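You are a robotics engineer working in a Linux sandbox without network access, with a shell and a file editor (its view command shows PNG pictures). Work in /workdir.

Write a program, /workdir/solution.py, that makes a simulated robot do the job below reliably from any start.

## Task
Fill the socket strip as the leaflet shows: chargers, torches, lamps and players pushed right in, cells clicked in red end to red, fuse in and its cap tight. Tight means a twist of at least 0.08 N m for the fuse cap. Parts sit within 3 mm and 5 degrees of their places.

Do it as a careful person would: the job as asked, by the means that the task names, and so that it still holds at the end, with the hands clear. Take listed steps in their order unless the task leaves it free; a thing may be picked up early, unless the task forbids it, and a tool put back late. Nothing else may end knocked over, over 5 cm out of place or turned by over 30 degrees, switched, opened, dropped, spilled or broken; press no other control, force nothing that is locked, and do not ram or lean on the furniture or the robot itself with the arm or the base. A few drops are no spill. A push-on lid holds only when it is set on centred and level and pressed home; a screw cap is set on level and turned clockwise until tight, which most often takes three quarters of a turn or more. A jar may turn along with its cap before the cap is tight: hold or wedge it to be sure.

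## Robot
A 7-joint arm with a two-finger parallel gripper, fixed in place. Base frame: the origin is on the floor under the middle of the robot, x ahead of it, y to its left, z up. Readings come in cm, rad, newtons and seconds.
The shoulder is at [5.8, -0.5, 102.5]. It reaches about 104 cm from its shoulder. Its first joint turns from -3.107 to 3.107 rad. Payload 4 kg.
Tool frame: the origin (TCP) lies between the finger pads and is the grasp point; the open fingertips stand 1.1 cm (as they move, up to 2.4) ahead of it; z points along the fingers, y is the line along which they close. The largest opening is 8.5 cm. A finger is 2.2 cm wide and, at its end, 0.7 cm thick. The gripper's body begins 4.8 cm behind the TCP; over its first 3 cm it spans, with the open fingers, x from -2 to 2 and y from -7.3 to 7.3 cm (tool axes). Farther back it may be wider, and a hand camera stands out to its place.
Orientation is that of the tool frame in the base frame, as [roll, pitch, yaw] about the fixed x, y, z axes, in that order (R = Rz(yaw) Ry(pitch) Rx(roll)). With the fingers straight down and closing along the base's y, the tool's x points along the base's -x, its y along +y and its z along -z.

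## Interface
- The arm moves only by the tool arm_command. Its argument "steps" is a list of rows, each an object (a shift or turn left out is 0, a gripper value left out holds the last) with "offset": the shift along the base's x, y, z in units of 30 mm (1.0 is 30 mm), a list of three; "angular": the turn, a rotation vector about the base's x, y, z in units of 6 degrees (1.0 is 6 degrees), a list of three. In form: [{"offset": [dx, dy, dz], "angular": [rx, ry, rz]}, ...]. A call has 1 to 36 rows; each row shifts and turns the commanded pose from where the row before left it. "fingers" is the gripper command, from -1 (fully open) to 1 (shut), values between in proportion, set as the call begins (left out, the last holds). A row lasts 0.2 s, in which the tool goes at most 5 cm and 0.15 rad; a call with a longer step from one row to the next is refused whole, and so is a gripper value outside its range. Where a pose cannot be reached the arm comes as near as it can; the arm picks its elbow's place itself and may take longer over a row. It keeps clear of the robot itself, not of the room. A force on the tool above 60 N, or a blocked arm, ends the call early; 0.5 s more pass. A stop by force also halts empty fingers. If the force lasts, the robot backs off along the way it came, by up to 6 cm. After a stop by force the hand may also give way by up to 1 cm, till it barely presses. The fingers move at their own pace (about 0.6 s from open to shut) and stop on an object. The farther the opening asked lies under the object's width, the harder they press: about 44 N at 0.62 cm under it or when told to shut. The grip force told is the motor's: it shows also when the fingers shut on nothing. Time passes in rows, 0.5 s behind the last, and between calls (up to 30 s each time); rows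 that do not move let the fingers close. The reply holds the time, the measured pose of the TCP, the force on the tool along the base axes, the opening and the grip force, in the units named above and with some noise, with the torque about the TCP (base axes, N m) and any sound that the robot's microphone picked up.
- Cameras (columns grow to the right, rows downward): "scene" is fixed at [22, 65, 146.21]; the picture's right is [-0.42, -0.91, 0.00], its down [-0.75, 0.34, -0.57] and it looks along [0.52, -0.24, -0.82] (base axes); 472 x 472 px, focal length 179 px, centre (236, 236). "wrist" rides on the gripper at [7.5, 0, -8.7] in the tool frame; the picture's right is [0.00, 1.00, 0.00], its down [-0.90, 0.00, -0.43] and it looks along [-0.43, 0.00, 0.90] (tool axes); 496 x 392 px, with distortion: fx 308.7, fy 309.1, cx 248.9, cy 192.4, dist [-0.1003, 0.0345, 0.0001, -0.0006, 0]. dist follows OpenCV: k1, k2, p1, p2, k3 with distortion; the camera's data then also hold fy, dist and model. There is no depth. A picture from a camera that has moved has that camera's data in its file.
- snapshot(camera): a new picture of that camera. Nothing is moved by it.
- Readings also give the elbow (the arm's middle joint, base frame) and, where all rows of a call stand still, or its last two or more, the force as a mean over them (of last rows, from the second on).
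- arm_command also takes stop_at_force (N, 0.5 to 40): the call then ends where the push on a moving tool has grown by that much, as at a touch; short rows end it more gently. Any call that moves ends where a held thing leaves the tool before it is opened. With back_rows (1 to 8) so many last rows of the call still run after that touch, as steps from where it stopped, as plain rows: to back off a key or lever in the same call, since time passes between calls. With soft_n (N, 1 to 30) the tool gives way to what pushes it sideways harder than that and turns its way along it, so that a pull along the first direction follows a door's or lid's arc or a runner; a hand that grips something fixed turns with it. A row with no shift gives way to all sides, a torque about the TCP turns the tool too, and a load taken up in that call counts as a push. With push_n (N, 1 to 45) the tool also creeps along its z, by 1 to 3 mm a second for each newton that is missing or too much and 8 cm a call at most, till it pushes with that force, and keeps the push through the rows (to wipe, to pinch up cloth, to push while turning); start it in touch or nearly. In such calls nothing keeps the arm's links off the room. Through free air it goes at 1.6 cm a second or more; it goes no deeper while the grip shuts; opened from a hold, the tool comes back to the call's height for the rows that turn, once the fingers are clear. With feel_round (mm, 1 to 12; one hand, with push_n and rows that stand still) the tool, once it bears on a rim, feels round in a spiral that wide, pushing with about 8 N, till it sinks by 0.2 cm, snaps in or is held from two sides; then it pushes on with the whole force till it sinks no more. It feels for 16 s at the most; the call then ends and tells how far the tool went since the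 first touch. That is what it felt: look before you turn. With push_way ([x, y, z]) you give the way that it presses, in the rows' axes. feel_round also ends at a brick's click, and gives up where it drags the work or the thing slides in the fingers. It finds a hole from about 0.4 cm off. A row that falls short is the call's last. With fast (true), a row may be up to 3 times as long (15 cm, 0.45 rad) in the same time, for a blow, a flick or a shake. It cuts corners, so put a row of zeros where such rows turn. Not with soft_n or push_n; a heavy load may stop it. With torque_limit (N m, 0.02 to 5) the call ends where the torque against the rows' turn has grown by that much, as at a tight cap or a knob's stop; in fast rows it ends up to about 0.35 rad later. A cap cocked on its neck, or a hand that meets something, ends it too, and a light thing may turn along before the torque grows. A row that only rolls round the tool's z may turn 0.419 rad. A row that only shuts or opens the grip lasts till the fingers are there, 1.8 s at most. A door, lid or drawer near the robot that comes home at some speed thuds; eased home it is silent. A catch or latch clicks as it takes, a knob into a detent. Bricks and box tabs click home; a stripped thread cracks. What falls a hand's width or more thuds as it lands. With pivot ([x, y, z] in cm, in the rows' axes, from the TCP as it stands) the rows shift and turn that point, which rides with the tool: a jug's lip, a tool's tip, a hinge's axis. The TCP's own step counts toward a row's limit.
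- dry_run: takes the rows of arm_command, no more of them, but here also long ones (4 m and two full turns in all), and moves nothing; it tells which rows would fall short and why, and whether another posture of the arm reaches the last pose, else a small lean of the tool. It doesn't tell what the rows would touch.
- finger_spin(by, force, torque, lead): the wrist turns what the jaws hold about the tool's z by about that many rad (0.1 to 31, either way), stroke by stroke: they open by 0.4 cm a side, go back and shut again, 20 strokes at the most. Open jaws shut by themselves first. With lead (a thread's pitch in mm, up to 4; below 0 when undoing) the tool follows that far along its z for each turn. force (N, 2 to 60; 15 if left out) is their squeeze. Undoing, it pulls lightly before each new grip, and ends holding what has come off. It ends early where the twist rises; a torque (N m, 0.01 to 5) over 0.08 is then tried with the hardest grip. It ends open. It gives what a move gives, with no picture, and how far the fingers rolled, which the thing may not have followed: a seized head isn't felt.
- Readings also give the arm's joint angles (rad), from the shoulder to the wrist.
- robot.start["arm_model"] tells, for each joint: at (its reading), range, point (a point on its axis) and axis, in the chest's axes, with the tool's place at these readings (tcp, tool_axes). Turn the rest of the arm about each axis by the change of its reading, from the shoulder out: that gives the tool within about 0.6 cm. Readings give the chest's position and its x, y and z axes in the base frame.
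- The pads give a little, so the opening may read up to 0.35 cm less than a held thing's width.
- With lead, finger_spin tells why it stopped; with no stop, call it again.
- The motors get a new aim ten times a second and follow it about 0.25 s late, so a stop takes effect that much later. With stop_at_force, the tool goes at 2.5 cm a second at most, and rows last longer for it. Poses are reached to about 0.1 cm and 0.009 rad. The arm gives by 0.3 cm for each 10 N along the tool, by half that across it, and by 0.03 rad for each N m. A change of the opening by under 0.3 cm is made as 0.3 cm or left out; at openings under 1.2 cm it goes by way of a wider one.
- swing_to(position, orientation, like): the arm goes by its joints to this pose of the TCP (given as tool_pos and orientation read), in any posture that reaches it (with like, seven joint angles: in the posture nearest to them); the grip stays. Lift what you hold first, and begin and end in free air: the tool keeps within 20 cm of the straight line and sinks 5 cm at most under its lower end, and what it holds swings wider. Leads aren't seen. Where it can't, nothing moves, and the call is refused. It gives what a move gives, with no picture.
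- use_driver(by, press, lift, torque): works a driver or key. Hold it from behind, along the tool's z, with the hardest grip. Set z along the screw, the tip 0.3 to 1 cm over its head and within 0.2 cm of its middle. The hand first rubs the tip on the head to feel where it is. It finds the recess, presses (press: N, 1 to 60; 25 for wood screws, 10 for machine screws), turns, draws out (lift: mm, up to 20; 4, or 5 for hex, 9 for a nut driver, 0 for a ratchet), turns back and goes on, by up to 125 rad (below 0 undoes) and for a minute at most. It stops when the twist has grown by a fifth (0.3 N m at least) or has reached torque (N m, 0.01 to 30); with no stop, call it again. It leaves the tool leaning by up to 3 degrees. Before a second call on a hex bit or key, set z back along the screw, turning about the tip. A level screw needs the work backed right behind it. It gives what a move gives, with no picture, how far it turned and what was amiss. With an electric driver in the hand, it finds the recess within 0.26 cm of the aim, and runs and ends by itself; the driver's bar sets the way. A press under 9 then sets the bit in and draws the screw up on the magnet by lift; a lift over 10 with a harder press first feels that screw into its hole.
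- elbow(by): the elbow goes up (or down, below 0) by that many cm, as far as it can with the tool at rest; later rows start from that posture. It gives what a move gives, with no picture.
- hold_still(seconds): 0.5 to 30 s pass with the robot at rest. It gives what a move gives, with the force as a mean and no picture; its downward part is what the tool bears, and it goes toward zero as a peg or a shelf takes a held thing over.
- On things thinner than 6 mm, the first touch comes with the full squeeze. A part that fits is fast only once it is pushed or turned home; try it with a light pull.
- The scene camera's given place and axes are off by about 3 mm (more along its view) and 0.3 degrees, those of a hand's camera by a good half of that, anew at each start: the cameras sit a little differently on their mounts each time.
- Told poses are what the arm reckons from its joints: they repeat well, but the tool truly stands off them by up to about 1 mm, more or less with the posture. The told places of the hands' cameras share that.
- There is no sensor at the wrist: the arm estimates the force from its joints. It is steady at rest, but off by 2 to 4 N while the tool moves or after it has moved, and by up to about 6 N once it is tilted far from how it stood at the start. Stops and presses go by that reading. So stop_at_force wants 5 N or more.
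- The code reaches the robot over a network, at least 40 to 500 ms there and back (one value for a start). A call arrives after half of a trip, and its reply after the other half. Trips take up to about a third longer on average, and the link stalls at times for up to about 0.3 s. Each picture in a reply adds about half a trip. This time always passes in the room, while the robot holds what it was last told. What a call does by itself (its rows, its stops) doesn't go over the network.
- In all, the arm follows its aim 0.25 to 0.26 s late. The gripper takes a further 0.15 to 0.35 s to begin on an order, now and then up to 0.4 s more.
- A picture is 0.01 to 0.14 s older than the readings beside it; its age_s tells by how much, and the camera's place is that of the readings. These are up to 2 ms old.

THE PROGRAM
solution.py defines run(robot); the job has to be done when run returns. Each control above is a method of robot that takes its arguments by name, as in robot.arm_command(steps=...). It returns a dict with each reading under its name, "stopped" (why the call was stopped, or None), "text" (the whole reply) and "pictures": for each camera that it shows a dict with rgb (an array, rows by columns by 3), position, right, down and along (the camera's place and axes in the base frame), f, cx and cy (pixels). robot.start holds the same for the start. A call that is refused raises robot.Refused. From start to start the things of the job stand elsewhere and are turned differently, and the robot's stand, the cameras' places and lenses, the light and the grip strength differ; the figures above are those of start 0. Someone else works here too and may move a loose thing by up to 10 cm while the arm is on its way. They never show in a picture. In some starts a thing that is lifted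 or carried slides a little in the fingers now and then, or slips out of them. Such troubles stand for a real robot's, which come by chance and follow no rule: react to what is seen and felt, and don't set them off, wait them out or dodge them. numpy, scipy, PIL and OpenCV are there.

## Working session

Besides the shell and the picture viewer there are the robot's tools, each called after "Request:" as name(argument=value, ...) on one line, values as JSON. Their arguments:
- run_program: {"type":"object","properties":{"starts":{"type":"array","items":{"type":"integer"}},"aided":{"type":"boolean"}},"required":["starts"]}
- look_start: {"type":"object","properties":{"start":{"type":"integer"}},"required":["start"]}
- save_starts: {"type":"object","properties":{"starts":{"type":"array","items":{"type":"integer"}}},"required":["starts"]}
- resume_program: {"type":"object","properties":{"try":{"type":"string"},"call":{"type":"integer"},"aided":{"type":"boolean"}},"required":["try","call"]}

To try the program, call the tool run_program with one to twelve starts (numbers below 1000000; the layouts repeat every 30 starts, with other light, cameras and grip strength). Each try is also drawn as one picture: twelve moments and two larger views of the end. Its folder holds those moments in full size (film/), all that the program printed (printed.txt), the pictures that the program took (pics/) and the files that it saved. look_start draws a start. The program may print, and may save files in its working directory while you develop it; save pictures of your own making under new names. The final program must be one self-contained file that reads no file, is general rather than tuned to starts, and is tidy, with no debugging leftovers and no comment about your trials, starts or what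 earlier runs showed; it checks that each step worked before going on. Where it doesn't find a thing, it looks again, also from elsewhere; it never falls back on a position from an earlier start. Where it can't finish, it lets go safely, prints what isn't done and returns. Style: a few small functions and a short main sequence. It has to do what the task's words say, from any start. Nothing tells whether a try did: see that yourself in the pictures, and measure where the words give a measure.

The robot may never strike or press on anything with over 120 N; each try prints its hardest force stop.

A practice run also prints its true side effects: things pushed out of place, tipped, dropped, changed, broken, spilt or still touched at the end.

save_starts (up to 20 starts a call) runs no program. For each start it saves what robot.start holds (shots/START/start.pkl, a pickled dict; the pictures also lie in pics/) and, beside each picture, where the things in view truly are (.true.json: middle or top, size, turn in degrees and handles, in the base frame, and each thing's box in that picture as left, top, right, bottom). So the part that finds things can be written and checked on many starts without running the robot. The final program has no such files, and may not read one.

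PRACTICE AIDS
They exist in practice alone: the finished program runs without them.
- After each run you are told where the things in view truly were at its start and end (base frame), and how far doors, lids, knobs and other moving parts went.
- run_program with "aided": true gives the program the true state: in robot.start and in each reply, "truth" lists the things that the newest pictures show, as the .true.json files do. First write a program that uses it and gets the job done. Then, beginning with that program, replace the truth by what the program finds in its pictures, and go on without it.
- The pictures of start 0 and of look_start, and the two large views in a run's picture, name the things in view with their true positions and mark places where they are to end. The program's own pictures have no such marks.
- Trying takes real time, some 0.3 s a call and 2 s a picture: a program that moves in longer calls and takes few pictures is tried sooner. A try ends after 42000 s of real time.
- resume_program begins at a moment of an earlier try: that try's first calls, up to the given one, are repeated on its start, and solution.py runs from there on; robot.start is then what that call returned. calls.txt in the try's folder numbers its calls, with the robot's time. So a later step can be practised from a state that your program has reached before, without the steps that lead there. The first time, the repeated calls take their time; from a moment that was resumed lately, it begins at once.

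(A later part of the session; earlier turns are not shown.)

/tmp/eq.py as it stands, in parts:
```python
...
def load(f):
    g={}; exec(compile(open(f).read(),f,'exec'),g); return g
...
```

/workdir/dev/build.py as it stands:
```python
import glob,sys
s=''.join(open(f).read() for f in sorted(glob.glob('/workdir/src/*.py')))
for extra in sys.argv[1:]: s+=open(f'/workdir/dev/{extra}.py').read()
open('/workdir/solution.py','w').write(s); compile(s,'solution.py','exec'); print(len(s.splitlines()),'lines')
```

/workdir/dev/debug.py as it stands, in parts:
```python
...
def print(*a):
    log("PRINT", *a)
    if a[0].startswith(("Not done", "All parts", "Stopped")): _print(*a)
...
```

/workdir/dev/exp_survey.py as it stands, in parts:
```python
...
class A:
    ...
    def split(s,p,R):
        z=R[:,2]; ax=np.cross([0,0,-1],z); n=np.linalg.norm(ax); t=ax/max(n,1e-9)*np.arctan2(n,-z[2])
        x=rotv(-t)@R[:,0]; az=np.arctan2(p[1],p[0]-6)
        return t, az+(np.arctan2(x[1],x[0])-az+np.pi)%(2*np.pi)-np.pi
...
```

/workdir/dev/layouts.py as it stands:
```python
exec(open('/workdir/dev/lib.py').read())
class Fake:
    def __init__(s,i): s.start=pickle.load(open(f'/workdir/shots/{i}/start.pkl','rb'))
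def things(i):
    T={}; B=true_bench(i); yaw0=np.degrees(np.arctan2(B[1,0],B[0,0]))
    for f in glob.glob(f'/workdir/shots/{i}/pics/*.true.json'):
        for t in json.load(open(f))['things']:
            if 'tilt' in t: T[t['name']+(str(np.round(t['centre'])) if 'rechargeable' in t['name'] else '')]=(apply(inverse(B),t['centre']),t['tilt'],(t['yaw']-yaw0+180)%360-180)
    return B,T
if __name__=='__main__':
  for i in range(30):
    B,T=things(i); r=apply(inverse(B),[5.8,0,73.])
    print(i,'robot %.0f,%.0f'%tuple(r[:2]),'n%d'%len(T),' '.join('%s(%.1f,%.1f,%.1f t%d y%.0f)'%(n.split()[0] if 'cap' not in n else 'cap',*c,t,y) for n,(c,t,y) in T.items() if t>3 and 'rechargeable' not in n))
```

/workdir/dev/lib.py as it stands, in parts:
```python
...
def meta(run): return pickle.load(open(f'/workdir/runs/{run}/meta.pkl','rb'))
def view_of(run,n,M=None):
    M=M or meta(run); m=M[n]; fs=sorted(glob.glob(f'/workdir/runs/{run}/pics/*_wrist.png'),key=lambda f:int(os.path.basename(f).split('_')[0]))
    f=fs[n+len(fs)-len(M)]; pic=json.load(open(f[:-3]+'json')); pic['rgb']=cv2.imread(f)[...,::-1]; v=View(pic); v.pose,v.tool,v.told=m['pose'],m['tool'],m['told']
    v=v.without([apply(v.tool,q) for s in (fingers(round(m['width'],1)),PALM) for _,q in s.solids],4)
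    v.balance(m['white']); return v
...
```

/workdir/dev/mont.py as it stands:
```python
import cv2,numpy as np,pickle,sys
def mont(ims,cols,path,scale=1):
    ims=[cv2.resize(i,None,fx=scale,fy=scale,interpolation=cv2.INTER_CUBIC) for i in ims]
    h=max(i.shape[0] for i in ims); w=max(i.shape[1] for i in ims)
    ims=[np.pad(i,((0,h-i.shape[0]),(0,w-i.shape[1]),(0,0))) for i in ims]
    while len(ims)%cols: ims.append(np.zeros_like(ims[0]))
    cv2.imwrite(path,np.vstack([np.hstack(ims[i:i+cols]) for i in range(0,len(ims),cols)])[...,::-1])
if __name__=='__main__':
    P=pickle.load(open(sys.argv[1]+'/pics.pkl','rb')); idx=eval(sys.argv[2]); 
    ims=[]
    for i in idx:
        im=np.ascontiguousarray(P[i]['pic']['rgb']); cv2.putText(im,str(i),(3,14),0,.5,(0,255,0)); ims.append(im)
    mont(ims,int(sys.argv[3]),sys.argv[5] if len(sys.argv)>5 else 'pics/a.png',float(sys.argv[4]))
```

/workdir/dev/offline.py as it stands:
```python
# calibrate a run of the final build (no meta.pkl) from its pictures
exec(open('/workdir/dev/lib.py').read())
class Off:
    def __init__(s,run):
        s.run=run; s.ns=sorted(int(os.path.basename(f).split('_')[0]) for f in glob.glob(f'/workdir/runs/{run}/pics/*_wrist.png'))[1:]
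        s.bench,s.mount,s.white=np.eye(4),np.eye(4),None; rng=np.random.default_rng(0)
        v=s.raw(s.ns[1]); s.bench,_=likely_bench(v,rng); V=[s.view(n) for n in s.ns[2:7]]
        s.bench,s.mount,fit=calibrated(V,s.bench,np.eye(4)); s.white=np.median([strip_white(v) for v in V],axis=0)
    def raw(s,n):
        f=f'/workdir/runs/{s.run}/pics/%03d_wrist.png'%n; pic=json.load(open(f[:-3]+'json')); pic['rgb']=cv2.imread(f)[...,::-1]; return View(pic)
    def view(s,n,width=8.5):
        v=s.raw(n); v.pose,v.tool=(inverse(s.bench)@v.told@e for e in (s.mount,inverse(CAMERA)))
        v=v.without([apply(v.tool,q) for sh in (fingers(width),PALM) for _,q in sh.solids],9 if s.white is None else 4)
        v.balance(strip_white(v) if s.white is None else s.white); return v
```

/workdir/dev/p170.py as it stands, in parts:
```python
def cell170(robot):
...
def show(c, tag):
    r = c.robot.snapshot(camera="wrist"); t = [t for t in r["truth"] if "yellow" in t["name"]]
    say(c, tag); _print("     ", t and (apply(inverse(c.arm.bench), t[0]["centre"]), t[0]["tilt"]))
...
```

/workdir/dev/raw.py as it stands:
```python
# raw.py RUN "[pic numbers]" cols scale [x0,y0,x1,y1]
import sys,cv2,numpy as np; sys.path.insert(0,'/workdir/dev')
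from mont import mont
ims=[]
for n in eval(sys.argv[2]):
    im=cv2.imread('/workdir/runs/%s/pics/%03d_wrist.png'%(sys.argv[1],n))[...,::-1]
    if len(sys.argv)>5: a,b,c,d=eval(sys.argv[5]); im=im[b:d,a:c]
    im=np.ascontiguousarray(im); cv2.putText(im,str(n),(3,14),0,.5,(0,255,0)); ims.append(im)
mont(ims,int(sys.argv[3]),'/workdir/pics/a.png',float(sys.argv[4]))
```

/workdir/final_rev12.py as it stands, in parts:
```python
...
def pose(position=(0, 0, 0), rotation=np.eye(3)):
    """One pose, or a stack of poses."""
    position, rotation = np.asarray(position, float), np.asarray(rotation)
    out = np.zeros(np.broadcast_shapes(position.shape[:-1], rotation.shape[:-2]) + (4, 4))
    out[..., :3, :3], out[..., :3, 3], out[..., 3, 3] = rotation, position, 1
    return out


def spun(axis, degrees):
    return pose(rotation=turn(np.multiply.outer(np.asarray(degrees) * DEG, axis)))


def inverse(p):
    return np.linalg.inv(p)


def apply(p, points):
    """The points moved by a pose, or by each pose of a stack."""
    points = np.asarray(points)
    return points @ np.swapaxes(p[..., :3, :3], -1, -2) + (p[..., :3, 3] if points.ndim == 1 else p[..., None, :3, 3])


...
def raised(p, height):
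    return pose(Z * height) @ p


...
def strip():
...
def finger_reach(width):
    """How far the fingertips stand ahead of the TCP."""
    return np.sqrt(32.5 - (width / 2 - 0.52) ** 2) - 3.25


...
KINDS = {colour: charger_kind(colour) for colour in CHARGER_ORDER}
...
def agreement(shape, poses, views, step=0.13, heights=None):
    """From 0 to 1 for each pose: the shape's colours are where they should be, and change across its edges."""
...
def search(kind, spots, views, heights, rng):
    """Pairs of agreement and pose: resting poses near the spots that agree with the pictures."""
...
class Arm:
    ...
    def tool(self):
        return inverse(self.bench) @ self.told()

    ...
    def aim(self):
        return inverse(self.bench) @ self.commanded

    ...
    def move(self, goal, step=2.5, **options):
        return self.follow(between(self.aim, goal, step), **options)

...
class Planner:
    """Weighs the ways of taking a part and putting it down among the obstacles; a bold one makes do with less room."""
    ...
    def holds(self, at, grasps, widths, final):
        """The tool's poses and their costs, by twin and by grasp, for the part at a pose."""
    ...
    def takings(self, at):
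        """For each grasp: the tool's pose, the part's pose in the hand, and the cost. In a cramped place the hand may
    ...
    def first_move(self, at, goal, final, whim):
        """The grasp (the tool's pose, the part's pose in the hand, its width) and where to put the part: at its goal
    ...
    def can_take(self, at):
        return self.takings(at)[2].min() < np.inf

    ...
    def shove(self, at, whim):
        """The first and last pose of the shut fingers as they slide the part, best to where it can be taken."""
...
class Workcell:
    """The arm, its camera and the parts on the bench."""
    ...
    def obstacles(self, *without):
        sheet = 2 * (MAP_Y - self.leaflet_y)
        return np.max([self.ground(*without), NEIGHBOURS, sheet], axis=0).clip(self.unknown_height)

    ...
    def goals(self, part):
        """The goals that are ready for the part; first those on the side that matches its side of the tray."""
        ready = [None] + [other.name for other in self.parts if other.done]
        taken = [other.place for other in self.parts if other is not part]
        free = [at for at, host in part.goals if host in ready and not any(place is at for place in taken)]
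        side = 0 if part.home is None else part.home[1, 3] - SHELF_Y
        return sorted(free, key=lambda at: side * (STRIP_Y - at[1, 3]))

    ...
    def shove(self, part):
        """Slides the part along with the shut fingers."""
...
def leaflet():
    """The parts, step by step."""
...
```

Request:
resume_program(try="046_start170", call=893, aided=true)

```text
start 170: the program ran to its end; ended at 1627 s after 36 calls; force stops 0; side effects: cs yellow torch is still touched; picture: runs/048_start170/film.png
truly, at the start (base frame, cm): fuse middle [59.4, 21.9, 75.1], turned -45.0 degrees; black usb charger middle [48.2, 45.1, 76.7], turned -45.0 degrees; red usb torch middle [32.5, 48.8, 77.1], turned -45.0 degrees; green usb lamp middle [21.9, 59.4, 77.7], turned -45.0 degrees; teal cell charger middle [66.9, 28.5, 76.9], turned 145.0 degrees; rechargeable cell middle [50.4, 34.1, 74.9], turned -45.0 degrees; rechargeable cell middle [47.2, 30.9, 74.9], turned 135.0 degrees; white usb charger middle [33.5, 59.8, 76.7], turned -45.0 degrees; blue usb player middle [36.0, 45.3, 76.9], turned -45.0 degrees; purple cell charger middle [42.2, 50.7, 76.9], turned 145.0 degrees; rechargeable cell middle [56.3, 28.0, 74.9], turned 135.0 degrees; rechargeable cell middle [53.3, 25.0, 74.9], turned -45.0 degrees; grey usb charger middle [57.8, 39.5, 76.6], turned -31.0 degrees; pink usb player middle [39.6, 41.7, 76.9], turned -45.0 degrees; orange usb lamp middle [29.0, 52.3, 77.7], turned -45.0 degrees; fuse cap middle [62.9, 14.2, 74.6], turned 92.0 degrees
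truly, at the end (base frame, cm): black usb charger middle [45.4, 61.3, 77.7], turned -45.0 degrees; red usb torch middle [44.5, 62.3, 83.2], turned -46.0 degrees; green usb lamp middle [46.5, 60.3, 83.8], turned -45.0 degrees; teal cell charger middle [51.2, 55.6, 77.9], turned -45.0 degrees; rechargeable cell middle [52.3, 56.7, 80.5], turned -45.0 degrees; rechargeable cell middle [50.2, 54.6, 80.5], turned -45.0 degrees; white usb charger middle [57.0, 49.7, 77.7], turned -45.0 degrees; blue usb player middle [56.1, 50.7, 83.0], turned -45.0 degrees; yellow usb torch middle [58.0, 48.8, 84.0], turned -46.0 degrees; purple cell charger middle [62.8, 44.0, 77.9], turned -45.0 degrees; rechargeable cell middle [63.9, 45.1, 80.5], turned -45.0 degrees; rechargeable cell middle [61.7, 43.0, 80.5], turned -45.0 degrees; grey usb charger middle [68.7, 38.1, 77.7], turned -45.0 degrees; pink usb player middle [67.7, 39.2, 83.0], turned -45.0 degrees; orange usb lamp middle [69.7, 37.2, 83.8], turned -45.0 degrees; leaflet middle [63.8, 65.1, 86.3], turned -41.0 degrees
start [ 4.5   9.46 15.75] F [-2.6, -3.5, 7.3] T [0.31, -0.19, 0.12] w 2.06  
      (array([ 4.48,  9.47, 11.01]), 6)
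move 0.17 [ 4.46  9.62 15.71] F [-0.2, -1.9, 11.2] T [0.18, -0.06, 0.15] w 2.06  
      (array([ 4.48,  9.61, 11.01]), 8)
move 0.17 [ 4.46  9.76 15.67] F [-1.1, -0.8, 17.0] T [0.12, -0.35, 0.1] w 2.06  
      (array([ 4.48,  9.75, 11.01]), 9)
move 0.17 [ 4.45 10.02 15.6 ] F [1.5, 0.2, 19.7] T [0.3, -0.18, 0.16] w 2.06  
      (array([ 4.41,  9.82, 10.91]), 11)
move 0.17 [ 4.43 10.14 15.52] F [3.3, 0.3, 23.1] T [0.48, -0.1, 0.14] w 2.06  
      (array([ 4.48,  9.89, 10.91]), 13)
move 0.17 [ 4.45 10.26 15.46] F [3.3, 0.1, 25.2] T [0.73, -0.22, 0.13] w 2.06  
      (array([ 4.48, 10.04, 10.91]), 14)
move 0.17 [ 4.44 10.31 15.42] F [5.5, 0.8, 26.8] T [0.71, -0.12, 0.17] w 2.06  
      (array([ 4.48, 10.04, 10.91]), 15)
move 0.17 [ 4.42 10.49 15.32] F [4.6, 2.6, 25.6] T [0.61, -0.43, 0.14] w 2.06  
      (array([ 4.41, 10.11, 10.81]), 16)
move 0.17 [ 4.43 10.52 15.25] F [7.5, 4.4, 29.4] T [0.5, -0.13, 0.17] w 2.06  
      (array([ 4.48, 10.18, 10.81]), 17)
move 0.17 [ 4.4  10.61 15.18] F [6.4, 4.5, 30.9] T [0.55, -0.39, 0.18] w 2.06  
      (array([ 4.48, 10.18, 10.81]), 18)
move 0.50 [ 4.43  9.77 15.42] F [2.3, 1.5, 8.9] T [0.29, -0.23, 0.08] w 2.06  
      (array([ 4.41,  9.68, 10.91]), 10)
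short 0.42216178645075786
move 0.17 [ 4.45  9.75 15.43] F [0.5, -0.2, 13.7] T [0.31, -0.17, 0.07] w 2.06  
      (array([ 4.41,  9.68, 11.01]), 10)
move 0.17 [ 4.43  9.81 15.41] F [0.1, -2.9, 18.8] T [0.51, -0.18, 0.09] w 2.06  
      (array([ 4.41,  9.68, 10.91]), 11)
move 0.17 [ 4.43 10.08 15.31] F [2.8, -0.2, 24.5] T [0.38, -0.03, 0.13] w 2.06  
      (array([ 4.48,  9.89, 10.91]), 13)
move 0.17 [ 4.44 10.24 15.24] F [4.1, 1.0, 28.0] T [0.43, -0.17, 0.14] w 2.06  
      (array([ 4.41,  9.97, 10.91]), 15)
move 0.17 [ 4.41 10.45 15.13] F [4.1, 4.5, 29.8] T [0.2, -0.53, 0.04] w 2.06  
      (array([ 4.41, 10.11, 10.81]), 17)
move 0.17 [ 4.43 10.6  15.04] F [0.4, -2.1, 1.8] T [0.16, 0.08, 0.07] w 2.06  stopped in row 3: the arm was blocked (hand on something out
      (array([ 4.48, 10.18, 10.81]), 19)
move 0.50 [ 4.39  9.97 15.25] F [1.5, 1.7, 5.9] T [0.07, -0.18, -0.03] w 2.06  
      (array([ 4.41,  9.54, 11.01]), 18)
```

```bash
cd /workdir; cp final_rev12.py solution.py; ls runs | tail -1; cat runs/048_start170/printed.txt
```

```text
048_start170
start [ 4.5   9.46 15.75] F [-2.6, -3.5, 7.3] T [0.31, -0.19, 0.12] w 2.06  
      (array([ 4.48,  9.47, 11.01]), 6)
move 0.17 [ 4.46  9.62 15.71] F [-0.2, -1.9, 11.2] T [0.18, -0.06, 0.15] w 2.06  
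      (array([ 4.48,  9.61, 11.01]), 8)
move 0.17 [ 4.46  9.76 15.67] F [-1.1, -0.8, 17.0] T [0.12, -0.35, 0.1] w 2.06  
      (array([ 4.48,  9.75, 11.01]), 9)
move 0.17 [ 4.45 10.02 15.6 ] F [1.5, 0.2, 19.7] T [0.3, -0.18, 0.16] w 2.06  
      (array([ 4.41,  9.82, 10.91]), 11)
move 0.17 [ 4.43 10.14 15.52] F [3.3, 0.3, 23.1] T [0.48, -0.1, 0.14] w 2.06  
      (array([ 4.48,  9.89, 10.91]), 13)
move 0.17 [ 4.45 10.26 15.46] F [3.3, 0.1, 25.2] T [0.73, -0.22, 0.13] w 2.06  
      (array([ 4.48, 10.04, 10.91]), 14)
move 0.17 [ 4.44 10.31 15.42] F [5.5, 0.8, 26.8] T [0.71, -0.12, 0.17] w 2.06  
      (array([ 4.48, 10.04, 10.91]), 15)
move 0.17 [ 4.42 10.49 15.32] F [4.6, 2.6, 25.6] T [0.61, -0.43, 0.14] w 2.06  
      (array([ 4.41, 10.11, 10.81]), 16)
move 0.17 [ 4.43 10.52 15.25] F [7.5, 4.4, 29.4] T [0.5, -0.13, 0.17] w 2.06  
      (array([ 4.48, 10.18, 10.81]), 17)
move 0.17 [ 4.4  10.61 15.18] F [6.4, 4.5, 30.9] T [0.55, -0.39, 0.18] w 2.06  
      (array([ 4.48, 10.18, 10.81]), 18)
move 0.50 [ 4.43  9.77 15.42] F [2.3, 1.5, 8.9] T [0.29, -0.23, 0.08] w 2.06  
      (array([ 4.41,  9.68, 10.91]), 10)
short 0.42216178645075786
move 0.17 [ 4.45  9.75 15.43] F [0.5, -0.2, 13.7] T [0.31, -0.17, 0.07] w 2.06  
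      (array([ 4.41,  9.68, 11.01]), 10)
move 0.17 [ 4.43  9.81 15.41] F [0.1, -2.9, 18.8] T [0.51, -0.18, 0.09] w 2.06  
      (array([ 4.41,  9.68, 10.91]), 11)
move 0.17 [ 4.43 10.08 15.31] F [2.8, -0.2, 24.5] T [0.38, -0.03, 0.13] w 2.06  
      (array([ 4.48,  9.89, 10.91]), 13)
move 0.17 [ 4.44 10.24 15.24] F [4.1, 1.0, 28.0] T [0.43, -0.17, 0.14] w 2.06  
      (array([ 4.41,  9.97, 10.91]), 15)
move 0.17 [ 4.41 10.45 15.13] F [4.1, 4.5, 29.8] T [0.2, -0.53, 0.04] w 2.06  
      (array([ 4.41, 10.11, 10.81]), 17)
move 0.17 [ 4.43 10.6  15.04] F [0.4, -2.1, 1.8] T [0.16, 0.08, 0.07] w 2.06  stopped in row 3: the arm was blocked (hand on something out
      (array([ 4.48, 10.18, 10.81]), 19)
move 0.50 [ 4.39  9.97 15.25] F [1.5, 1.7, 5.9] T [0.07, -0.18, -0.03] w 2.06  
      (array([ 4.41,  9.54, 11.01]), 18)
```

```bash
cd /workdir; cat dev/ptest.py | head -30; grep -h "stopped in row" runs/048_start170/log.txt | head -3; for r in 040 043 044 045; do grep -h "PRESS HOME" runs/${r}_*/log.txt; done | awk '{print $4,$5,$6}' | sort | uniq -c | sort -rn
```

```text
exec(open('/workdir/dev/layouts.py').read().split("if __name__")[0])
from multiprocessing import Pool
def layout(i,flip):
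    B,T=things(i); steps=leaflet(); c=Workcell(Fake(i),[p for s in steps for p in s]); c.arm.bench=B; c.unknown_height=0
    T.setdefault('fuse cap',(np.array([28.0,-8.5,1.85]),0,0))
    for p in c.parts:
        k=p.kind; mid=k.shape.middle
        if p.name=='fuse': p.pose=k.seats[0]; continue
        if p.name.startswith('cell'): p.pose=k.levelled(k.seats[2*int(p.name[-1])-2+flip]); p.home=p.pose; continue
        ce,t,y=next(v for n,v in T.items() if n.startswith('fuse cap' if p.name=='fuse cap' else p.name.split()[0]))
        if 'torch' in p.name and t>45: R=spun(Z,y+180*(1-flip))@spun(Y,t)
        elif t>45: R=spun(Z,y)@spun(X,t*(1-2*flip))
        else: R=spun(Z,y)@spun(X,t*(1-2*flip))
        p.pose=k.levelled(pose(ce)@R@pose(-mid))
    return c,steps
def desc(at): return "l%.0f/s%.0f"%(angle(at[:3,2],-Z),abs(90-angle(at[:3,1],Z)))
def sim(a):
    i,flip,pat=a; c,steps=layout(i,flip); out=[]
    for step in steps:
        for p in sorted(step,key=lambda p:p.toppled()+2*('lamp' in p.name)):
            goal=c.goals(p)[0]; s=''; top=p.toppled() and 'cell' not in p.name
            if re.search(pat,p.name) and (top or not flip):
                for n in range(5):
                    try: (tool,_,w),place=Planner(c.arm,p.kind,c.obstacles(p)).first_move(p.pose,goal,True,np.zeros)
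                    except Setback as e:
                        s+=' NOWAY'; near=sorted([o for o in c.parts if not o.done and o is not p],key=lambda o:np.linalg.norm(o.middle-p.middle))[:3]
                        for k in (1,2,3):
                            try: Planner(c.arm,p.kind,c.obstacles(p,*near[:k])).first_move(p.pose,goal,True,np.zeros); s+='(ok without %s)'%[o.name for o in near[:k]]; break
                            except Setback: pass
                        break
1623       #33 arm_command z 15.04 F [0.4, -2.1, 1.8] Tz 0.07 w 2.06 stopped in row 3: the arm was blocked (hand on something outside); the 
     33 fuse False [0.
      7 green lamp True
      6 orange lamp True
      4 red torch True
      3 teal charger False
      3 blue player True
      2 yellow torch False
      1 yellow torch True
      1 teal charger True
```

```bash
cd /workdir && cat > dev/t170b.py <<'EOF'
exec(open('/workdir/dev/lib.py').read())
bench,mount,white=pickle.load(open('/workdir/dev/cal170.pkl','rb'))
class R: start=pickle.load(open('/workdir/shots/20/start.pkl','rb'))
steps=leaflet(); c=Workcell(R,[p for s in steps for p in s]); c.arm.bench=bench; c.unknown_height=0; P={p.name:p for p in c.parts}
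for n,p in P.items():
    if n!='yellow torch': p.pose=p.place=p.goals[int(n[-1])-1 if n.startswith('cell') else 0][0]; p.fast=p.done=True
part=P['yellow torch']; goal=part.goals[0][0]; pl=Planner(c.arm,part.kind,c.obstacles(part))
G,W,own=part.kind.grasps
tips=np.array([apply(g,Z*finger_reach(w)) for g,w in zip(G,W)]); cl=np.abs(G[:,:3,1]).argmax(1)
onward=pl.holds(goal,G,W,True)[1].min(0); taking=pl.takings(part.kind.seats[1])[2]; tot=own+onward+taking
for k in np.argsort(tot)[:14]: print(k,'closing',cl[k],'tip',tips[k],'w',W[k],'own %.1f on %.1f take %.1f'%(own[k],onward[k],taking[k]))
print('feasible',np.isfinite(tot).sum(), 'by closing', [(a,np.isfinite(tot[cl==a]).sum(),tot[cl==a].min()) for a in range(3)])
at=pose([9.66,14.93,0.8])@spun(Z,-5)@spun(Y,-85)@pose(-part.kind.shape.middle)
print(apply(at,part.kind.shape.corners)[:,2].min())
part.pose=at; print('can take',pl.can_take(at), Planner(c.arm,part.kind,c.obstacles(part),bold=True).can_take(at))
try: print(pl.first_move(at,goal,True,lambda n:np.zeros(n)))
except Setback as e: print(e)
try: s=pl.shove(at,lambda n:np.zeros(n)); print(s[0][:3,3],s[1][:3,3])
except Setback as e: print(e)
EOF
time python dev/t170b.py
```

```text
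2105 closing 0 tip [0.   0.03 5.01] w 2.1 own 5.4 on 4.2 take 0.2
2108 closing 0 tip [-0.   -0.03  5.01] w 2.1 own 5.4 on 4.2 take 0.2
2249 closing 0 tip [0.   0.67 5.12] w 2.1 own 6.1 on 4.2 take 0.2
2252 closing 0 tip [-0.   -0.67  5.12] w 2.1 own 6.1 on 4.2 take 0.2
2177 closing 0 tip [-0.   -0.61  4.9 ] w 2.1 own 6.1 on 4.2 take 0.2
2180 closing 0 tip [0.   0.61 4.9 ] w 2.1 own 6.1 on 4.2 take 0.2
2110 closing 0 tip [-0.   -0.07  5.02] w 2.1 own 5.4 on 4.7 take 0.8
2103 closing 0 tip [0.   0.07 5.02] w 2.1 own 5.4 on 4.7 take 0.8
2254 closing 0 tip [-0.   -0.68  5.24] w 2.1 own 6.1 on 4.7 take 0.8
2247 closing 0 tip [0.   0.68 5.24] w 2.1 own 6.1 on 4.7 take 0.8
2245 closing 0 tip [0.   0.66 5.36] w 2.1 own 6.1 on 5.7 take 3.6
2256 closing 0 tip [-0.   -0.66  5.36] w 2.1 own 6.1 on 5.7 take 3.6
3544 closing 1 tip [-0.61  0.    0.69] w 2.0 own 8.1 on inf take 0.4
3545 closing 1 tip [0.67 0.   0.92] w 2.1 own 8.1 on inf take 0.7
feasible 12 by closing [(0, np.int64(12), np.float64(9.822471338664283)), (1, np.int64(0), np.float64(inf)), (2, np.int64(0), np.float64(inf))]
0.00030650275254384685
can take False False
there is no way to take it
there is no way to get at it
real	0m2.911s
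user	0m3.352s
sys	0m0.111s
```

```bash
cd /workdir; cat > dev/gstat.py <<'EOF'
import glob,re,sys
rows=[]
for f in sorted(glob.glob('/workdir/runs/04[0345]_*/log.txt')):
    L=open(f).read().split('\n'); name=None; cur=None
    for l in L:
        m=re.search(r'== FIT (.*) #',l)
        if m: name=m[1]; cur=None; w=None; goal=False
        if not name or not re.search('torch|lamp|player',name): continue
        if ' plan ' in l: w=re.search(r' w ([\d.]+)',l)[1]; goal='-> goal' in l
        if ' put ' in l and goal: cur=dict(run=f.split('/')[3],name=name,w=w,put=l.split('put')[1].strip(),taps=[],press=[],msg=[]); rows.append(cur)
        elif cur:
            if ' lower ' in l and 'low' not in cur: cur['low']=re.search(r'off \[(.*?)\]',l)[1].split()
            if ' tap ' in l: cur['taps'].append(float(re.search(r'z ([\d.]+)',l)[1]))
            if ' press ' in l: cur['press'].append(l.split('press')[1].strip())
            if 'PRINT' in l and 'All' not in l or 'PRESS HOME' in l: cur['msg'].append(l[5:60])
import numpy as np
print(len(rows),'with seek',sum(bool(r['taps']) for r in rows),'clicked first press',sum(bool(r['press']) and 'snap' in r['press'][0] for r in rows))
h=np.array([float(r['low'][2]) for r in rows if 'low' in r]); print(np.histogram(h,np.arange(0,1.5,.1)))
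for r in rows:
    if not(r['press'] and 'snap' in r['press'][0]) or len(r['taps'])>4:
        print(r['run'],r['name'],'w',r['w'],r['put'],'low',r.get('low'),'taps',len(r['taps']),r['taps'][-5:],[p[-150:] for p in r['press']],r['msg'])
print()
for r in rows:
    if 'torch' in r['name'] and float(r['put'].strip('[ ').split(']')[0].split()[2])>14.3: print(r['run'],r['name'],'w',r['w'],r['put'],'low',r.get('low'),r['taps'],[p[:60] for p in r['press']])
EOF
python dev/gstat.py | cut -c1-620
```

```text
265 with seek 235 clicked first press 249
(array([  2,   0,   1,   0,   2,   5,  48, 113,  67,  13,   7,   1,   0,
         0]), array([0. , 0.1, 0.2, 0.3, 0.4, 0.5, 0.6, 0.7, 0.8, 0.9, 1. , 1.1, 1.2,
       1.3, 1.4]))
040_start123 pink player w 2.5 [17.84  9.5  12.25] lean 10 slant 0 yaw -180 low ['0.05', '0.01', '0.79'] taps 8 [13.04, 13.13, 13.07, 13.16, 13.05] ['12.95/10 12.91/15 12.90/21 12.88/25 12.68/25 12.66/27 12.64/30 12.10/28 end 12.10/-2 snap'] []
043_start130 yellow torch w 2.1 [ 4.44  9.05 15.07] lean 10 slant 0 yaw 90 low ['0.04', '-0.02', '0.69'] taps 3 [15.91, 15.77, 15.66] ['15.47/10 15.41/14 15.16/17 15.15/23 15.14/25 15.14/29 15.14/31 end 15.15/2', '15.15/7 15.15/13 15.15/18 15.13/24 15.13/30 15.12/36 15.12/39 15.12/41 15.12/45 end 15.15/3 snap'] []
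044_start140 red torch w 2.1 [-14.76   9.18  14.69] lean 10 slant 0 yaw 90 low ['0.01', '0.02', '0.87'] taps 5 [15.45, 15.55, 15.47, 15.55, 15.43] ['15.33/10 15.29/15 15.13/18 15.10/21 15.01/24 14.50/21 end 14.50/1 snap'] []
044_start140 yellow torch w 2.1 [ 4.44  9.12 14.97] lean 10 slant 0 yaw 90 low ['-0.', '-0.01', '0.82'] taps 5 [15.69, 15.83, 15.71, 15.84, 15.66] ['15.59/11 15.38/13 15.29/18 15.09/19 15.08/24 15.08/28 15.07/30 end 15.12/1', '15.12/7 15.12/12 15.11/18 15.07/23 15.07/28 15.06/33 15.06/37 15.08/39 15.08/42 end 15.06/2', '16.41/7 16.40/12 16.38/17 16.33/22 16.28/28 end 16.28/2 snap'] ['  PRESS HOME yellow torch False [ 0.    0.    0.35 -4. ']
044_start141 red torch w 2.1 [-12.68   9.5   13.49] lean 50 slant 0 yaw 180 low ['0.02', '-0.01', '0.91'] taps 5 [14.31, 14.45, 14.36, 14.43, 14.23] ['14.07/14 13.95/18 13.50/19 end 13.52/4 snap'] []
044_start142 blue player w 2.5 [ 1.67  9.5  12.32] lean 0 slant 0 yaw -180 low ['0.01', '-0.05', '0.86'] taps 3 [13.08, 13.24, 13.09] ['13.05/12 13.00/18 12.96/26 12.72/27 12.71/31 end 12.59/-1', '12.59/6 12.59/13 12.33/18 end 12.33/1 snap'] []
044_start148 pink player w 1.2 there as it is held low None taps 0 [] [] []
044_start148 pink player w 1.2 there as it is held low None taps 0 [] [] []
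044_start148 pink player w 1.2 there as it is held low None taps 0 [] [] []
044_start148 pink player w 1.2 [-8.61 -9.38  6.23] lean 10 slant 0 yaw 90 low ['-0.01', '-0.02', '0.01'] taps 0 [] [] []
044_start148 pink player w 1.2 there as it is held low None taps 0 [] [] []
044_start148 pink player w 1.2 there as it is held low None taps 0 [] [] []
044_start148 pink player w 1.2 there as it is held low None taps 0 [] [] []
044_start148 pink player w 1.2 [-8.61 -9.35  6.23] lean 10 slant 0 yaw 90 low ['0.01', '-0.02', '0.03'] taps 0 [] [] []
045_start149 yellow torch w 2.1 [ 4.44  9.16 15.04] lean 10 slant 0 yaw 90 low ['-0.02', '0.02', '0.78'] taps 3 [15.69, 15.84, 15.62] ['15.59/9 15.52/14 15.52/19 15.48/24 15.45/26 15.41/27 15.36/31 end 15.50/4', '15.46/9 15.40/14 15.38/18 15.37/22 15.32/27 15.21/30 14.92/31 end 14.96/1', '16.70/7 16.70/12 16.64/16 16.59/20 16.20/24 end 16.16/2 snap'] ['  PRESS HOME yellow torch False [0.   0.   0.35 0.   0.']
045_start150 pink player w 1.2 [18.04  9.27 12.4 ] lean 10 slant 0 yaw 90 low ['0.04', '0.07', '0.81'] taps 3 [13.27, 13.21, 13.15] ['13.07/11 13.05/16 13.02/22 13.00/25 12.77/25 12.76/27 12.74/30 end 12.82/2', '12.82/8 12.82/14 12.81/19 12.78/25 12.74/31 12.13/28 end 12.13/1 snap'] []
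045_start153 pink player w 2.5 [17.75  9.5  12.3 ] lean 10 slant 0 yaw 180 low ['0.01', '0.06', '0.77'] taps 3 [13.03, 13.16, 13.01] ['12.92/13 12.91/20 12.89/26 12.67/26 12.67/29 12.65/32 end 12.74/4', '12.74/10 12.74/16 12.73/22 12.70/28 12.18/37 end 12.12/2 snap'] []
045_start156 red torch w 2.1 [-14.76   9.23  14.25] lean 10 slant 0 yaw 90 low ['0.06', '0.08', '0.85'] taps 4 [15.17, 15.05, 15.12, 15.0] ['14.98/10 14.91/13 14.68/18 14.57/22 14.57/24 14.53/25 14.44/26 14.41/30 14.37/33 end 14.43/2', '14.43/7 14.41/12 14.24/16 end 14.24/2 snap'] ['  PRESS HOME red torch True [ 0.    0.    0.12 -4.    0']
045_start160 pink player w 1.2 [18.04  9.22 12.37] lean 10 slant 0 yaw 90 low ['0.01', '0.1', '0.89'] taps 3 [13.28, 13.22, 13.14] ['13.07/12 13.03/16 13.03/22 12.82/22 12.81/26 12.80/28 12.77/31 end 12.84/5', '12.85/10 12.85/15 12.84/21 12.82/26 12.77/31 12.23/30 end 12.24/4 snap'] []

040_start120 red torch w 2.1 [-14.76   8.45  14.48] lean 10 slant 0 yaw 90 low ['0.06', '0.05', '0.71'] [15.13, 15.33, 15.14] ['15.09/10 14.85/12 14.41/14 end 14.41/0 snap']
040_start120 yellow torch w 2.1 [ 4.44  9.1  15.02] lean 10 slant 0 yaw 90 low ['-0.08', '0.03', '0.77'] [15.69, 15.86, 15.71] ['15.62/11 15.53/11 15.33/18 14.91/18 end 14.93/3 snap']
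040_start126 red torch w 2.1 [-14.76   9.93  14.41] lean 10 slant 0 yaw 90 low ['0.01', '0.04', '0.75'] [15.31, 15.16, 15.14] ['15.06/9 14.90/13 14.82/17 14.32/17 end 14.33/-1 snap']
040_start126 yellow torch w 2.1 [ 4.44  9.08 14.94] lean 10 slant 0 yaw 90 low ['0.03', '0.09', '0.82'] [15.67, 15.81, 15.75, 15.7] ['15.57/7 15.43/11 15.36/15 14.84/15 end 14.84/-3 snap']
043_start130 yellow torch w 2.1 [ 4.44  9.05 15.07] lean 10 slant 0 yaw 90 low ['0.04', '-0.02', '0.69'] [15.91, 15.77, 15.66] ['15.47/10 15.41/14 15.16/17 15.15/23 15.14/25 15.14/29 15.14/', '15.15/7 15.15/13 15.15/18 15.13/24 15.13/30 15.12/36 15.12/3']
043_start132 red torch w 2.1 [-14.76   9.17  14.64] lean 10 slant 0 yaw 90 low ['0.02', '0.16', '0.85'] [15.56, 15.46, 15.36] ['15.31/12 15.13/14 15.06/19 14.57/21 end 14.59/3 snap']
043_start132 yellow torch w 2.1 [ 4.44  9.08 14.99] lean 10 slant 0 yaw 90 low ['-0.', '0.03', '0.76'] [15.72, 15.91, 15.83, 15.74] ['15.54/10 15.41/14 14.98/15 end 14.99/2 snap']
044_start139 red torch w 2.1 [-14.76   9.93  14.35] lean 10 slant 0 yaw 90 low ['-0.02', '-0.06', '0.78'] [15.04, 15.16, 15.09, 15.03] ['14.91/10 14.90/13 14.69/16 14.68/22 14.14/19 end 14.15/0 sna']
044_start139 yellow torch w 2.1 [ 4.44  9.15 14.98] lean 10 slant 0 yaw 90 low ['-0.', '0.06', '0.88'] [15.87, 15.68, 15.68] ['15.46/6 15.35/11 14.87/11 end 14.87/1 snap']
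044_start140 red torch w 2.1 [-14.76   9.18  14.69] lean 10 slant 0 yaw 90 low ['0.01', '0.02', '0.87'] [15.45, 15.55, 15.47, 15.55, 15.43] ['15.33/10 15.29/15 15.13/18 15.10/21 15.01/24 14.50/21 end 14']
044_start140 yellow torch w 2.1 [ 4.44  9.12 14.97] lean 10 slant 0 yaw 90 low ['-0.', '-0.01', '0.82'] [15.69, 15.83, 15.71, 15.84, 15.66] ['15.59/11 15.38/13 15.29/18 15.09/19 15.08/24 15.08/28 15.07/', '15.12/7 15.12/12 15.11/18 15.07/23 15.07/28 15.06/33 15.06/3', '16.41/7 16.40/12 16.38/17 16.33/22 16.28/28 end 16.28/2 snap']
044_start148 yellow torch w 2.1 [ 4.44  9.09 15.1 ] lean 10 slant 0 yaw 90 low ['0.04', '0.', '0.65'] [] ['15.46/10 15.03/12 end 15.06/0 snap']
045_start149 yellow torch w 2.1 [ 4.44  9.16 15.04] lean 10 slant 0 yaw 90 low ['-0.02', '0.02', '0.78'] [15.69, 15.84, 15.62] ['15.59/9 15.52/14 15.52/19 15.48/24 15.45/26 15.41/27 15.36/3', '15.46/9 15.40/14 15.38/18 15.37/22 15.32/27 15.21/30 14.92/3', '16.70/7 16.70/12 16.64/16 16.59/20 16.20/24 end 16.16/2 snap']
045_start150 red torch w 2.1 [-14.76   8.86  14.59] lean 20 slant 0 yaw 90 low ['0.06', '0.02', '0.78'] [15.26, 15.43, 15.28] ['15.24/11 15.18/13 14.90/15 14.50/16 end 14.51/0 snap']
045_start150 yellow torch w 2.1 [ 4.44  9.13 14.99] lean 10 slant 0 yaw 90 low ['0.02', '0.02', '0.81'] [15.63, 15.82, 15.68] ['15.58/11 15.33/12 14.91/12 end 14.92/0 snap']
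045_start156 yellow torch w 2.1 [ 4.44  9.15 15.01] lean 10 slant 0 yaw 90 low ['0.03', '0.09', '0.79'] [15.83, 15.8, 15.68] ['15.58/10 15.42/11 15.31/16 14.91/19 end 14.91/1 snap']
045_start160 yellow torch w 2.1 [ 4.44  9.07 15.04] lean 10 slant 0 yaw 90 low ['0.02', '0.04', '0.79'] [15.91, 15.83, 15.74] ['15.64/12 15.49/14 15.42/18 14.90/18 end 14.94/2 snap']
```

```bash
cd /workdir && ls runs/048_start170/pics | tr '\n' ' '; python dev/raw.py 048_start170 "[2,6,12,20,22,28,34,36]" 4 1.6 "[150,110,350,330]"
```

```text
958_wrist.json 958_wrist.png 959_wrist.json 959_wrist.png 961_wrist.json 961_wrist.png 963_wrist.json 963_wrist.png 965_wrist.json 965_wrist.png 967_wrist.json 967_wrist.png 969_wrist.json 969_wrist.png 971_wrist.json 971_wrist.png 973_wrist.json 973_wrist.png 975_wrist.json 975_wrist.png 977_wrist.json 977_wrist.png 979_wrist.json 979_wrist.png 981_wrist.json 981_wrist.png 983_wrist.json 983_wrist.png 985_wrist.json 985_wrist.png 987_wrist.json 987_wrist.png 989_wrist.json 989_wrist.png 991_wrist.json 991_wrist.png 993_wrist.json 993_wrist.png [ WARN:0@0.008] global loadsave.cpp:275 findDecoder imread_('/workdir/runs/048_start170/pics/002_wrist.png'): can't open/read file: check file path/integrity
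Traceback (most recent call last):
  File "/workdir/dev/raw.py", line 6, in <module>
    im=cv2.imread('/workdir/runs/%s/pics/%03d_wrist.png'%(sys.argv[1],n))[...,::-1]
       ~~~~~~~~~~~~~~~~~~~~~~~~~~~~~~~~~~~~~~~~~~~~~~~~~~~~~~~~~~~~~~~~~~^^^^^^^^^^
TypeError: 'NoneType' object is not subscriptable
```

View /workdir/pics/a.png

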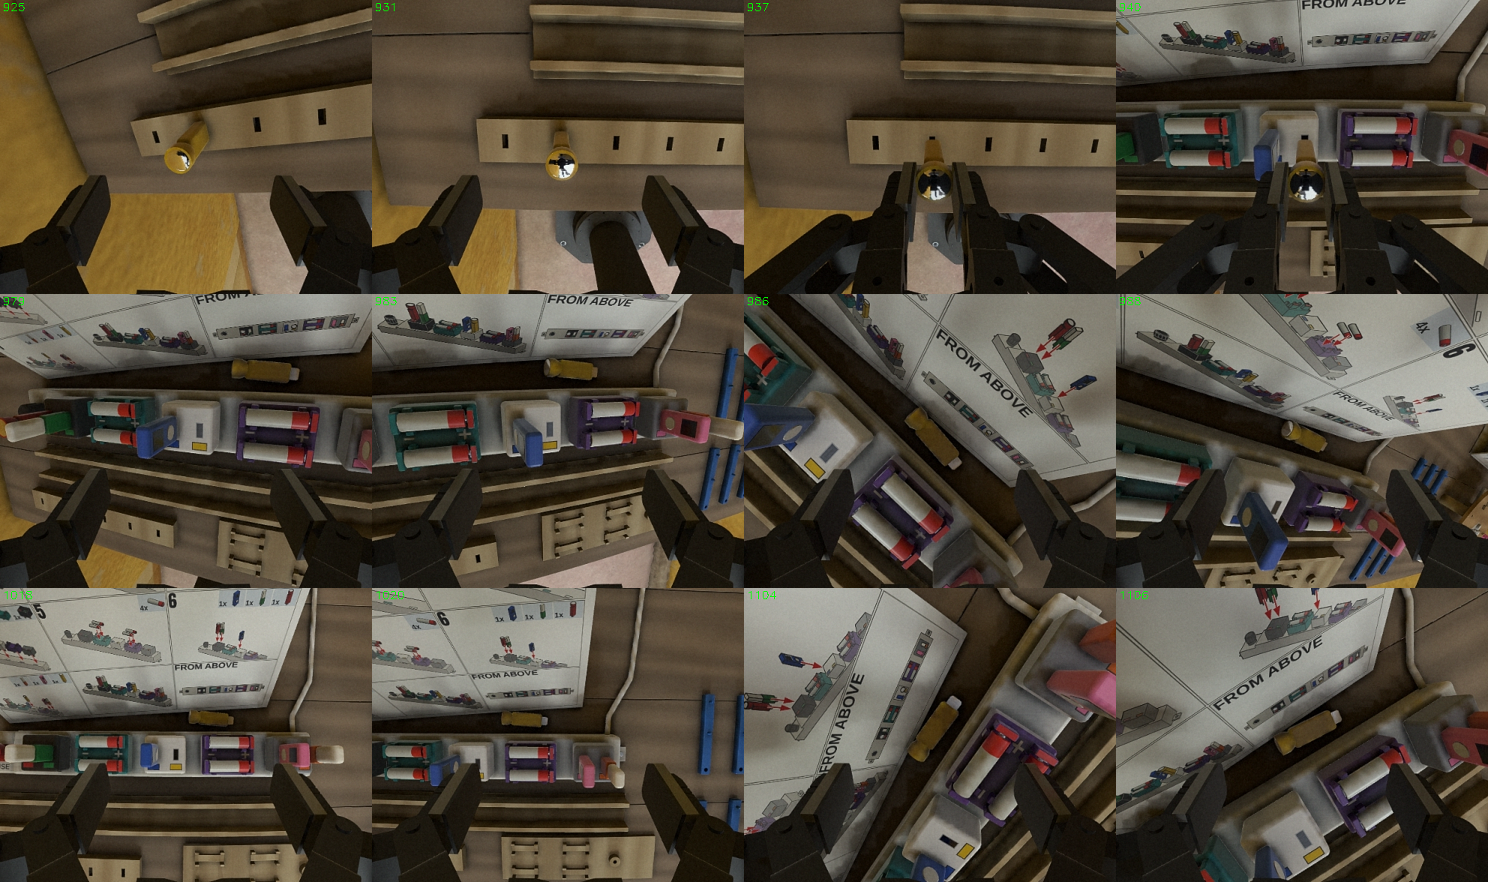

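```bash
cd /workdir && python dev/raw.py 048_start170 "[959,963,969,977,979,985,991,993]" 4 1.6 "[150,110,350,330]"
```

```text
(no output)
```

View /workdir/pics/a.png

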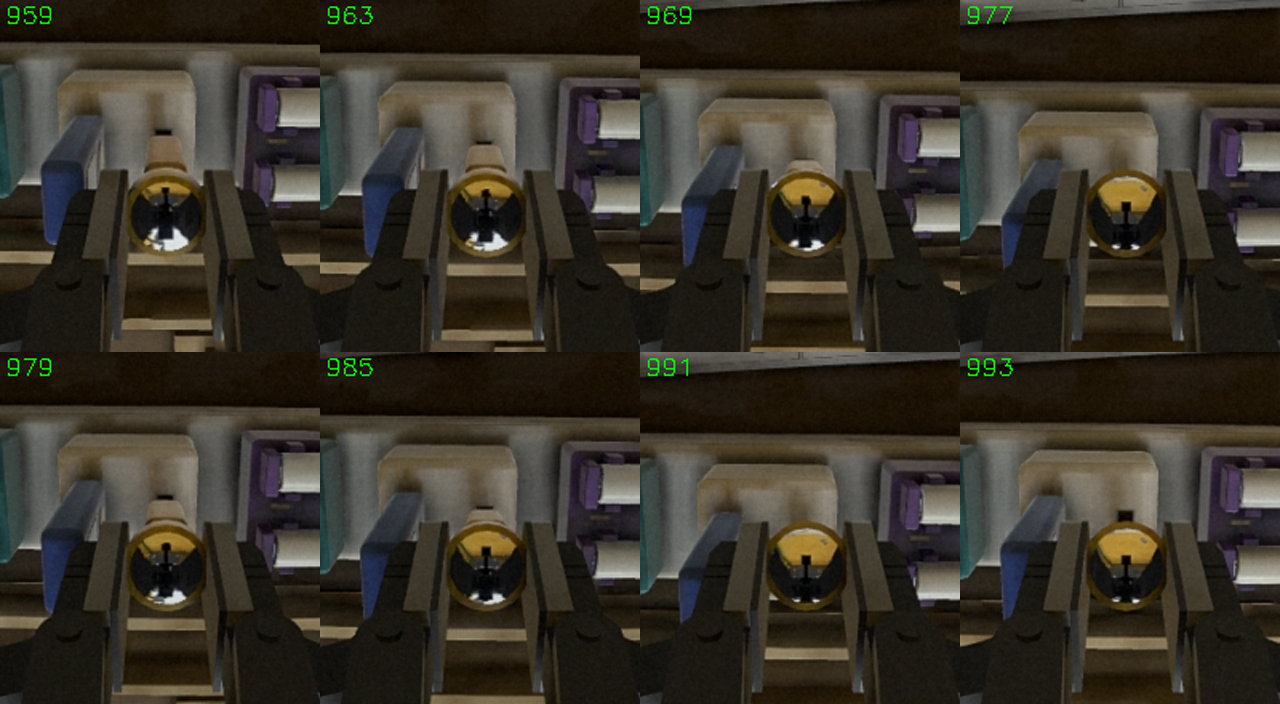

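```bash
cd /workdir && cat > dev/ttilt.py <<'EOF'
exec(open('/workdir/dev/offline.py').read())
o=Off.__new__(Off); o.bench,o.mount,o.white=pickle.load(open('/workdir/dev/cal170.pkl','rb')); o.run='048_start170'
kind=KINDS['yellow']; goal=[p for s in leaflet() for p in s][-1].goals[0][0]
angles=np.arange(-30,31,3)
def scan(kind,view,in_hand,w):
    pads=pose(Z*(finger_reach(w)-0.6)); turns=pads@spun(Y,angles)@inverse(pads)
    P=pose(np.outer(np.arange(-0.2,0.9,0.1),Z))[:,None]@view.tool@turns@in_hand
    return agreement(kind.shape,P.reshape(-1,4,4),[view],0.1).reshape(P.shape[:2]),P
v=o.view(959,2.1); tool=pose([4.44,9.11,15.0],v.tool[:3,:3]); in_hand=inverse(tool)@goal
for n,t in zip(range(959,995,2),[6,8,9,11,13,14,15,16,17,18,10,10,11,13,15,17,19,18]):
    v=o.view(n,2.1); S,P=scan(kind,v,in_hand,2.1); a,b=np.unravel_index(S.argmax(),S.shape)
    print(n,'true',t,'best',angles[b],'slide %.1f'%(a*.1-.2),'%.2f'%S.max(),'upright %.2f'%S[:,abs(angles)<=6].max())
o.run='046_start170'
for n in (937,940):
    v=o.view(n,2.1); S,P=scan(kind,v,in_hand,2.1); a,b=np.unravel_index(S.argmax(),S.shape); print(n,'best',angles[b],'slide %.1f'%(a*.1-.2),'%.2f'%S.max(),'upright %.2f'%S[:,abs(angles)<=6].max())
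import collections; C=collections.Counter()
for d in sorted(glob.glob('/workdir/runs/04[345]_*')):
    run=os.path.basename(d); M=meta(run)
    for n,m in enumerate(M):
        if m['held'] and m['held'].split()[-1] in('torch','lamp','player') and abs((m['tool']@m['in_hand'])[1,3]-9.5)<.3:
            k=KINDS[m['held'].split()[0]]; v=view_of(run,n,M); S,P=scan(k,v,m['in_hand'],round(m['width'],1)); a,b=np.unravel_index(S.argmax(),S.shape)
            C[int(angles[b])]+=1; up=S[:,abs(angles)<=6].max()
            if abs(angles[b])>6: print(run,n,m['held'],m['width'],'best',angles[b],'%.2f %.2f ratio %.2f'%(S.max(),up,S.max()/up))
print(sorted(C.items()))
EOF
time python dev/ttilt.py
```

```text
959 true 6 best -21 slide 0.5 0.58 upright 0.42
961 true 8 best -21 slide 0.5 0.57 upright 0.42
963 true 9 best -21 slide 0.4 0.57 upright 0.40
965 true 11 best -21 slide 0.3 0.58 upright 0.40
967 true 13 best -21 slide 0.3 0.56 upright 0.40
969 true 14 best -21 slide 0.4 0.57 upright 0.37
971 true 15 best -21 slide 0.4 0.58 upright 0.39
973 true 16 best -21 slide 0.3 0.57 upright 0.37
975 true 17 best -21 slide 0.3 0.50 upright 0.36
977 true 18 best -21 slide 0.3 0.46 upright 0.35
979 true 10 best -21 slide 0.4 0.57 upright 0.41
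981 true 10 best -21 slide 0.4 0.57 upright 0.41
983 true 11 best -21 slide 0.4 0.58 upright 0.40
985 true 13 best -21 slide 0.5 0.56 upright 0.38
987 true 15 best -21 slide 0.4 0.57 upright 0.36
989 true 17 best -21 slide 0.3 0.53 upright 0.37
991 true 19 best -30 slide 0.5 0.48 upright 0.36
993 true 18 best -21 slide 0.3 0.48 upright 0.38
937 best -21 slide 0.6 0.54 upright 0.47
940 best -21 slide 0.8 0.54 upright 0.45
043_start125 137 red torch 2.08 best 12 0.57 0.49 ratio 1.17
043_start125 174 yellow torch 2.08 best 15 0.55 0.49 ratio 1.13
043_start130 200 orange lamp 1.0 best -21 0.37 0.34 ratio 1.10
043_start130 217 yellow torch 2.08 best -15 0.52 0.51 ratio 1.01
043_start131 133 yellow torch 2.08 best 27 0.56 0.45 ratio 1.23
043_start132 132 red torch 2.07 best -9 0.59 0.59 ratio 1.01
043_start132 165 yellow torch 2.07 best -15 0.50 0.46 ratio 1.08
043_start133 178 yellow torch 2.08 best 15 0.55 0.49 ratio 1.12
044_start138 184 yellow torch 2.09 best 27 0.50 0.45 ratio 1.12
044_start139 145 orange lamp 0.99 best -21 0.39 0.36 ratio 1.08
044_start139 157 yellow torch 2.12 best -21 0.53 0.44 ratio 1.20
044_start140 148 yellow torch 2.07 best -15 0.47 0.47 ratio 1.00
044_start141 105 red torch 2.08 best 27 0.57 0.53 ratio 1.08
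044_start141 138 yellow torch 2.08 best 18 0.51 0.50 ratio 1.03
044_start147 159 yellow torch 2.08 best 15 0.56 0.50 ratio 1.11
044_start148 207 pink player 1.2 best 9 0.63 0.62 ratio 1.01
044_start148 214 orange lamp 1.0 best -21 0.38 0.33 ratio 1.15
045_start149 143 yellow torch 2.08 best -21 0.52 0.49 ratio 1.05
045_start150 100 blue player 1.2 best -9 0.60 0.58 ratio 1.03
045_start153 122 green lamp 2.0 best 9 0.43 0.42 ratio 1.03
045_start154 155 yellow torch 2.06 best 21 0.49 0.47 ratio 1.04
045_start155 153 yellow torch 2.08 best 15 0.55 0.49 ratio 1.12
045_start156 165 yellow torch 2.07 best -21 0.53 0.52 ratio 1.01
045_start157 154 yellow torch 2.08 best 15 0.59 0.50 ratio 1.19
045_start160 172 orange lamp 1.0 best -21 0.39 0.35 ratio 1.10
045_start160 189 yellow torch 2.07 best -21 0.55 0.53 ratio 1.05
[(-21, 8), (-15, 3), (-9, 2), (-6, 10), (-3, 52), (0, 97), (3, 8), (6, 5), (9, 2), (12, 1), (15, 5), (18, 1), (21, 1), (27, 3)]
real	0m8.326s
user	0m8.525s
sys	0m0.345s
```

```bash
cd /workdir; rm -rf src_old15; cp -r src src_old15; python - <<'EOF'
s=open('/workdir/dev/p170.py').read().split('def run(robot)')[0]
open('/workdir/dev/base170.py','w').write(s)
open('/workdir/dev/p170.py','w').write('''
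def run(robot):
    c, steps, part = cell170(robot); a = c.arm; tool = pose([*a.tool[:2, 3], 15.0], a.tool[:3, :3]); show(c, "start")
    start = a.tool
    for _ in range(14):
        push = a.reply["ft_force"][2]
        if a.clicked or push > 40: break
        drift = (a.tool - start)[:3, 3] * [1, 1, 0]
        a.move(pose(-drift) @ raised(a.aim, -0.5 if push < 20 else -0.25), 0.17); show(c, "step aim %s" % a.aim[:3, 3])
    a.move(pose([*start[:2, 3], a.tool[2, 3]], a.aim[:3, :3]), 0.5); show(c, "eased")
''')
EOF
python dev/build.py debug base170 p170
```

```text
1940 lines
```

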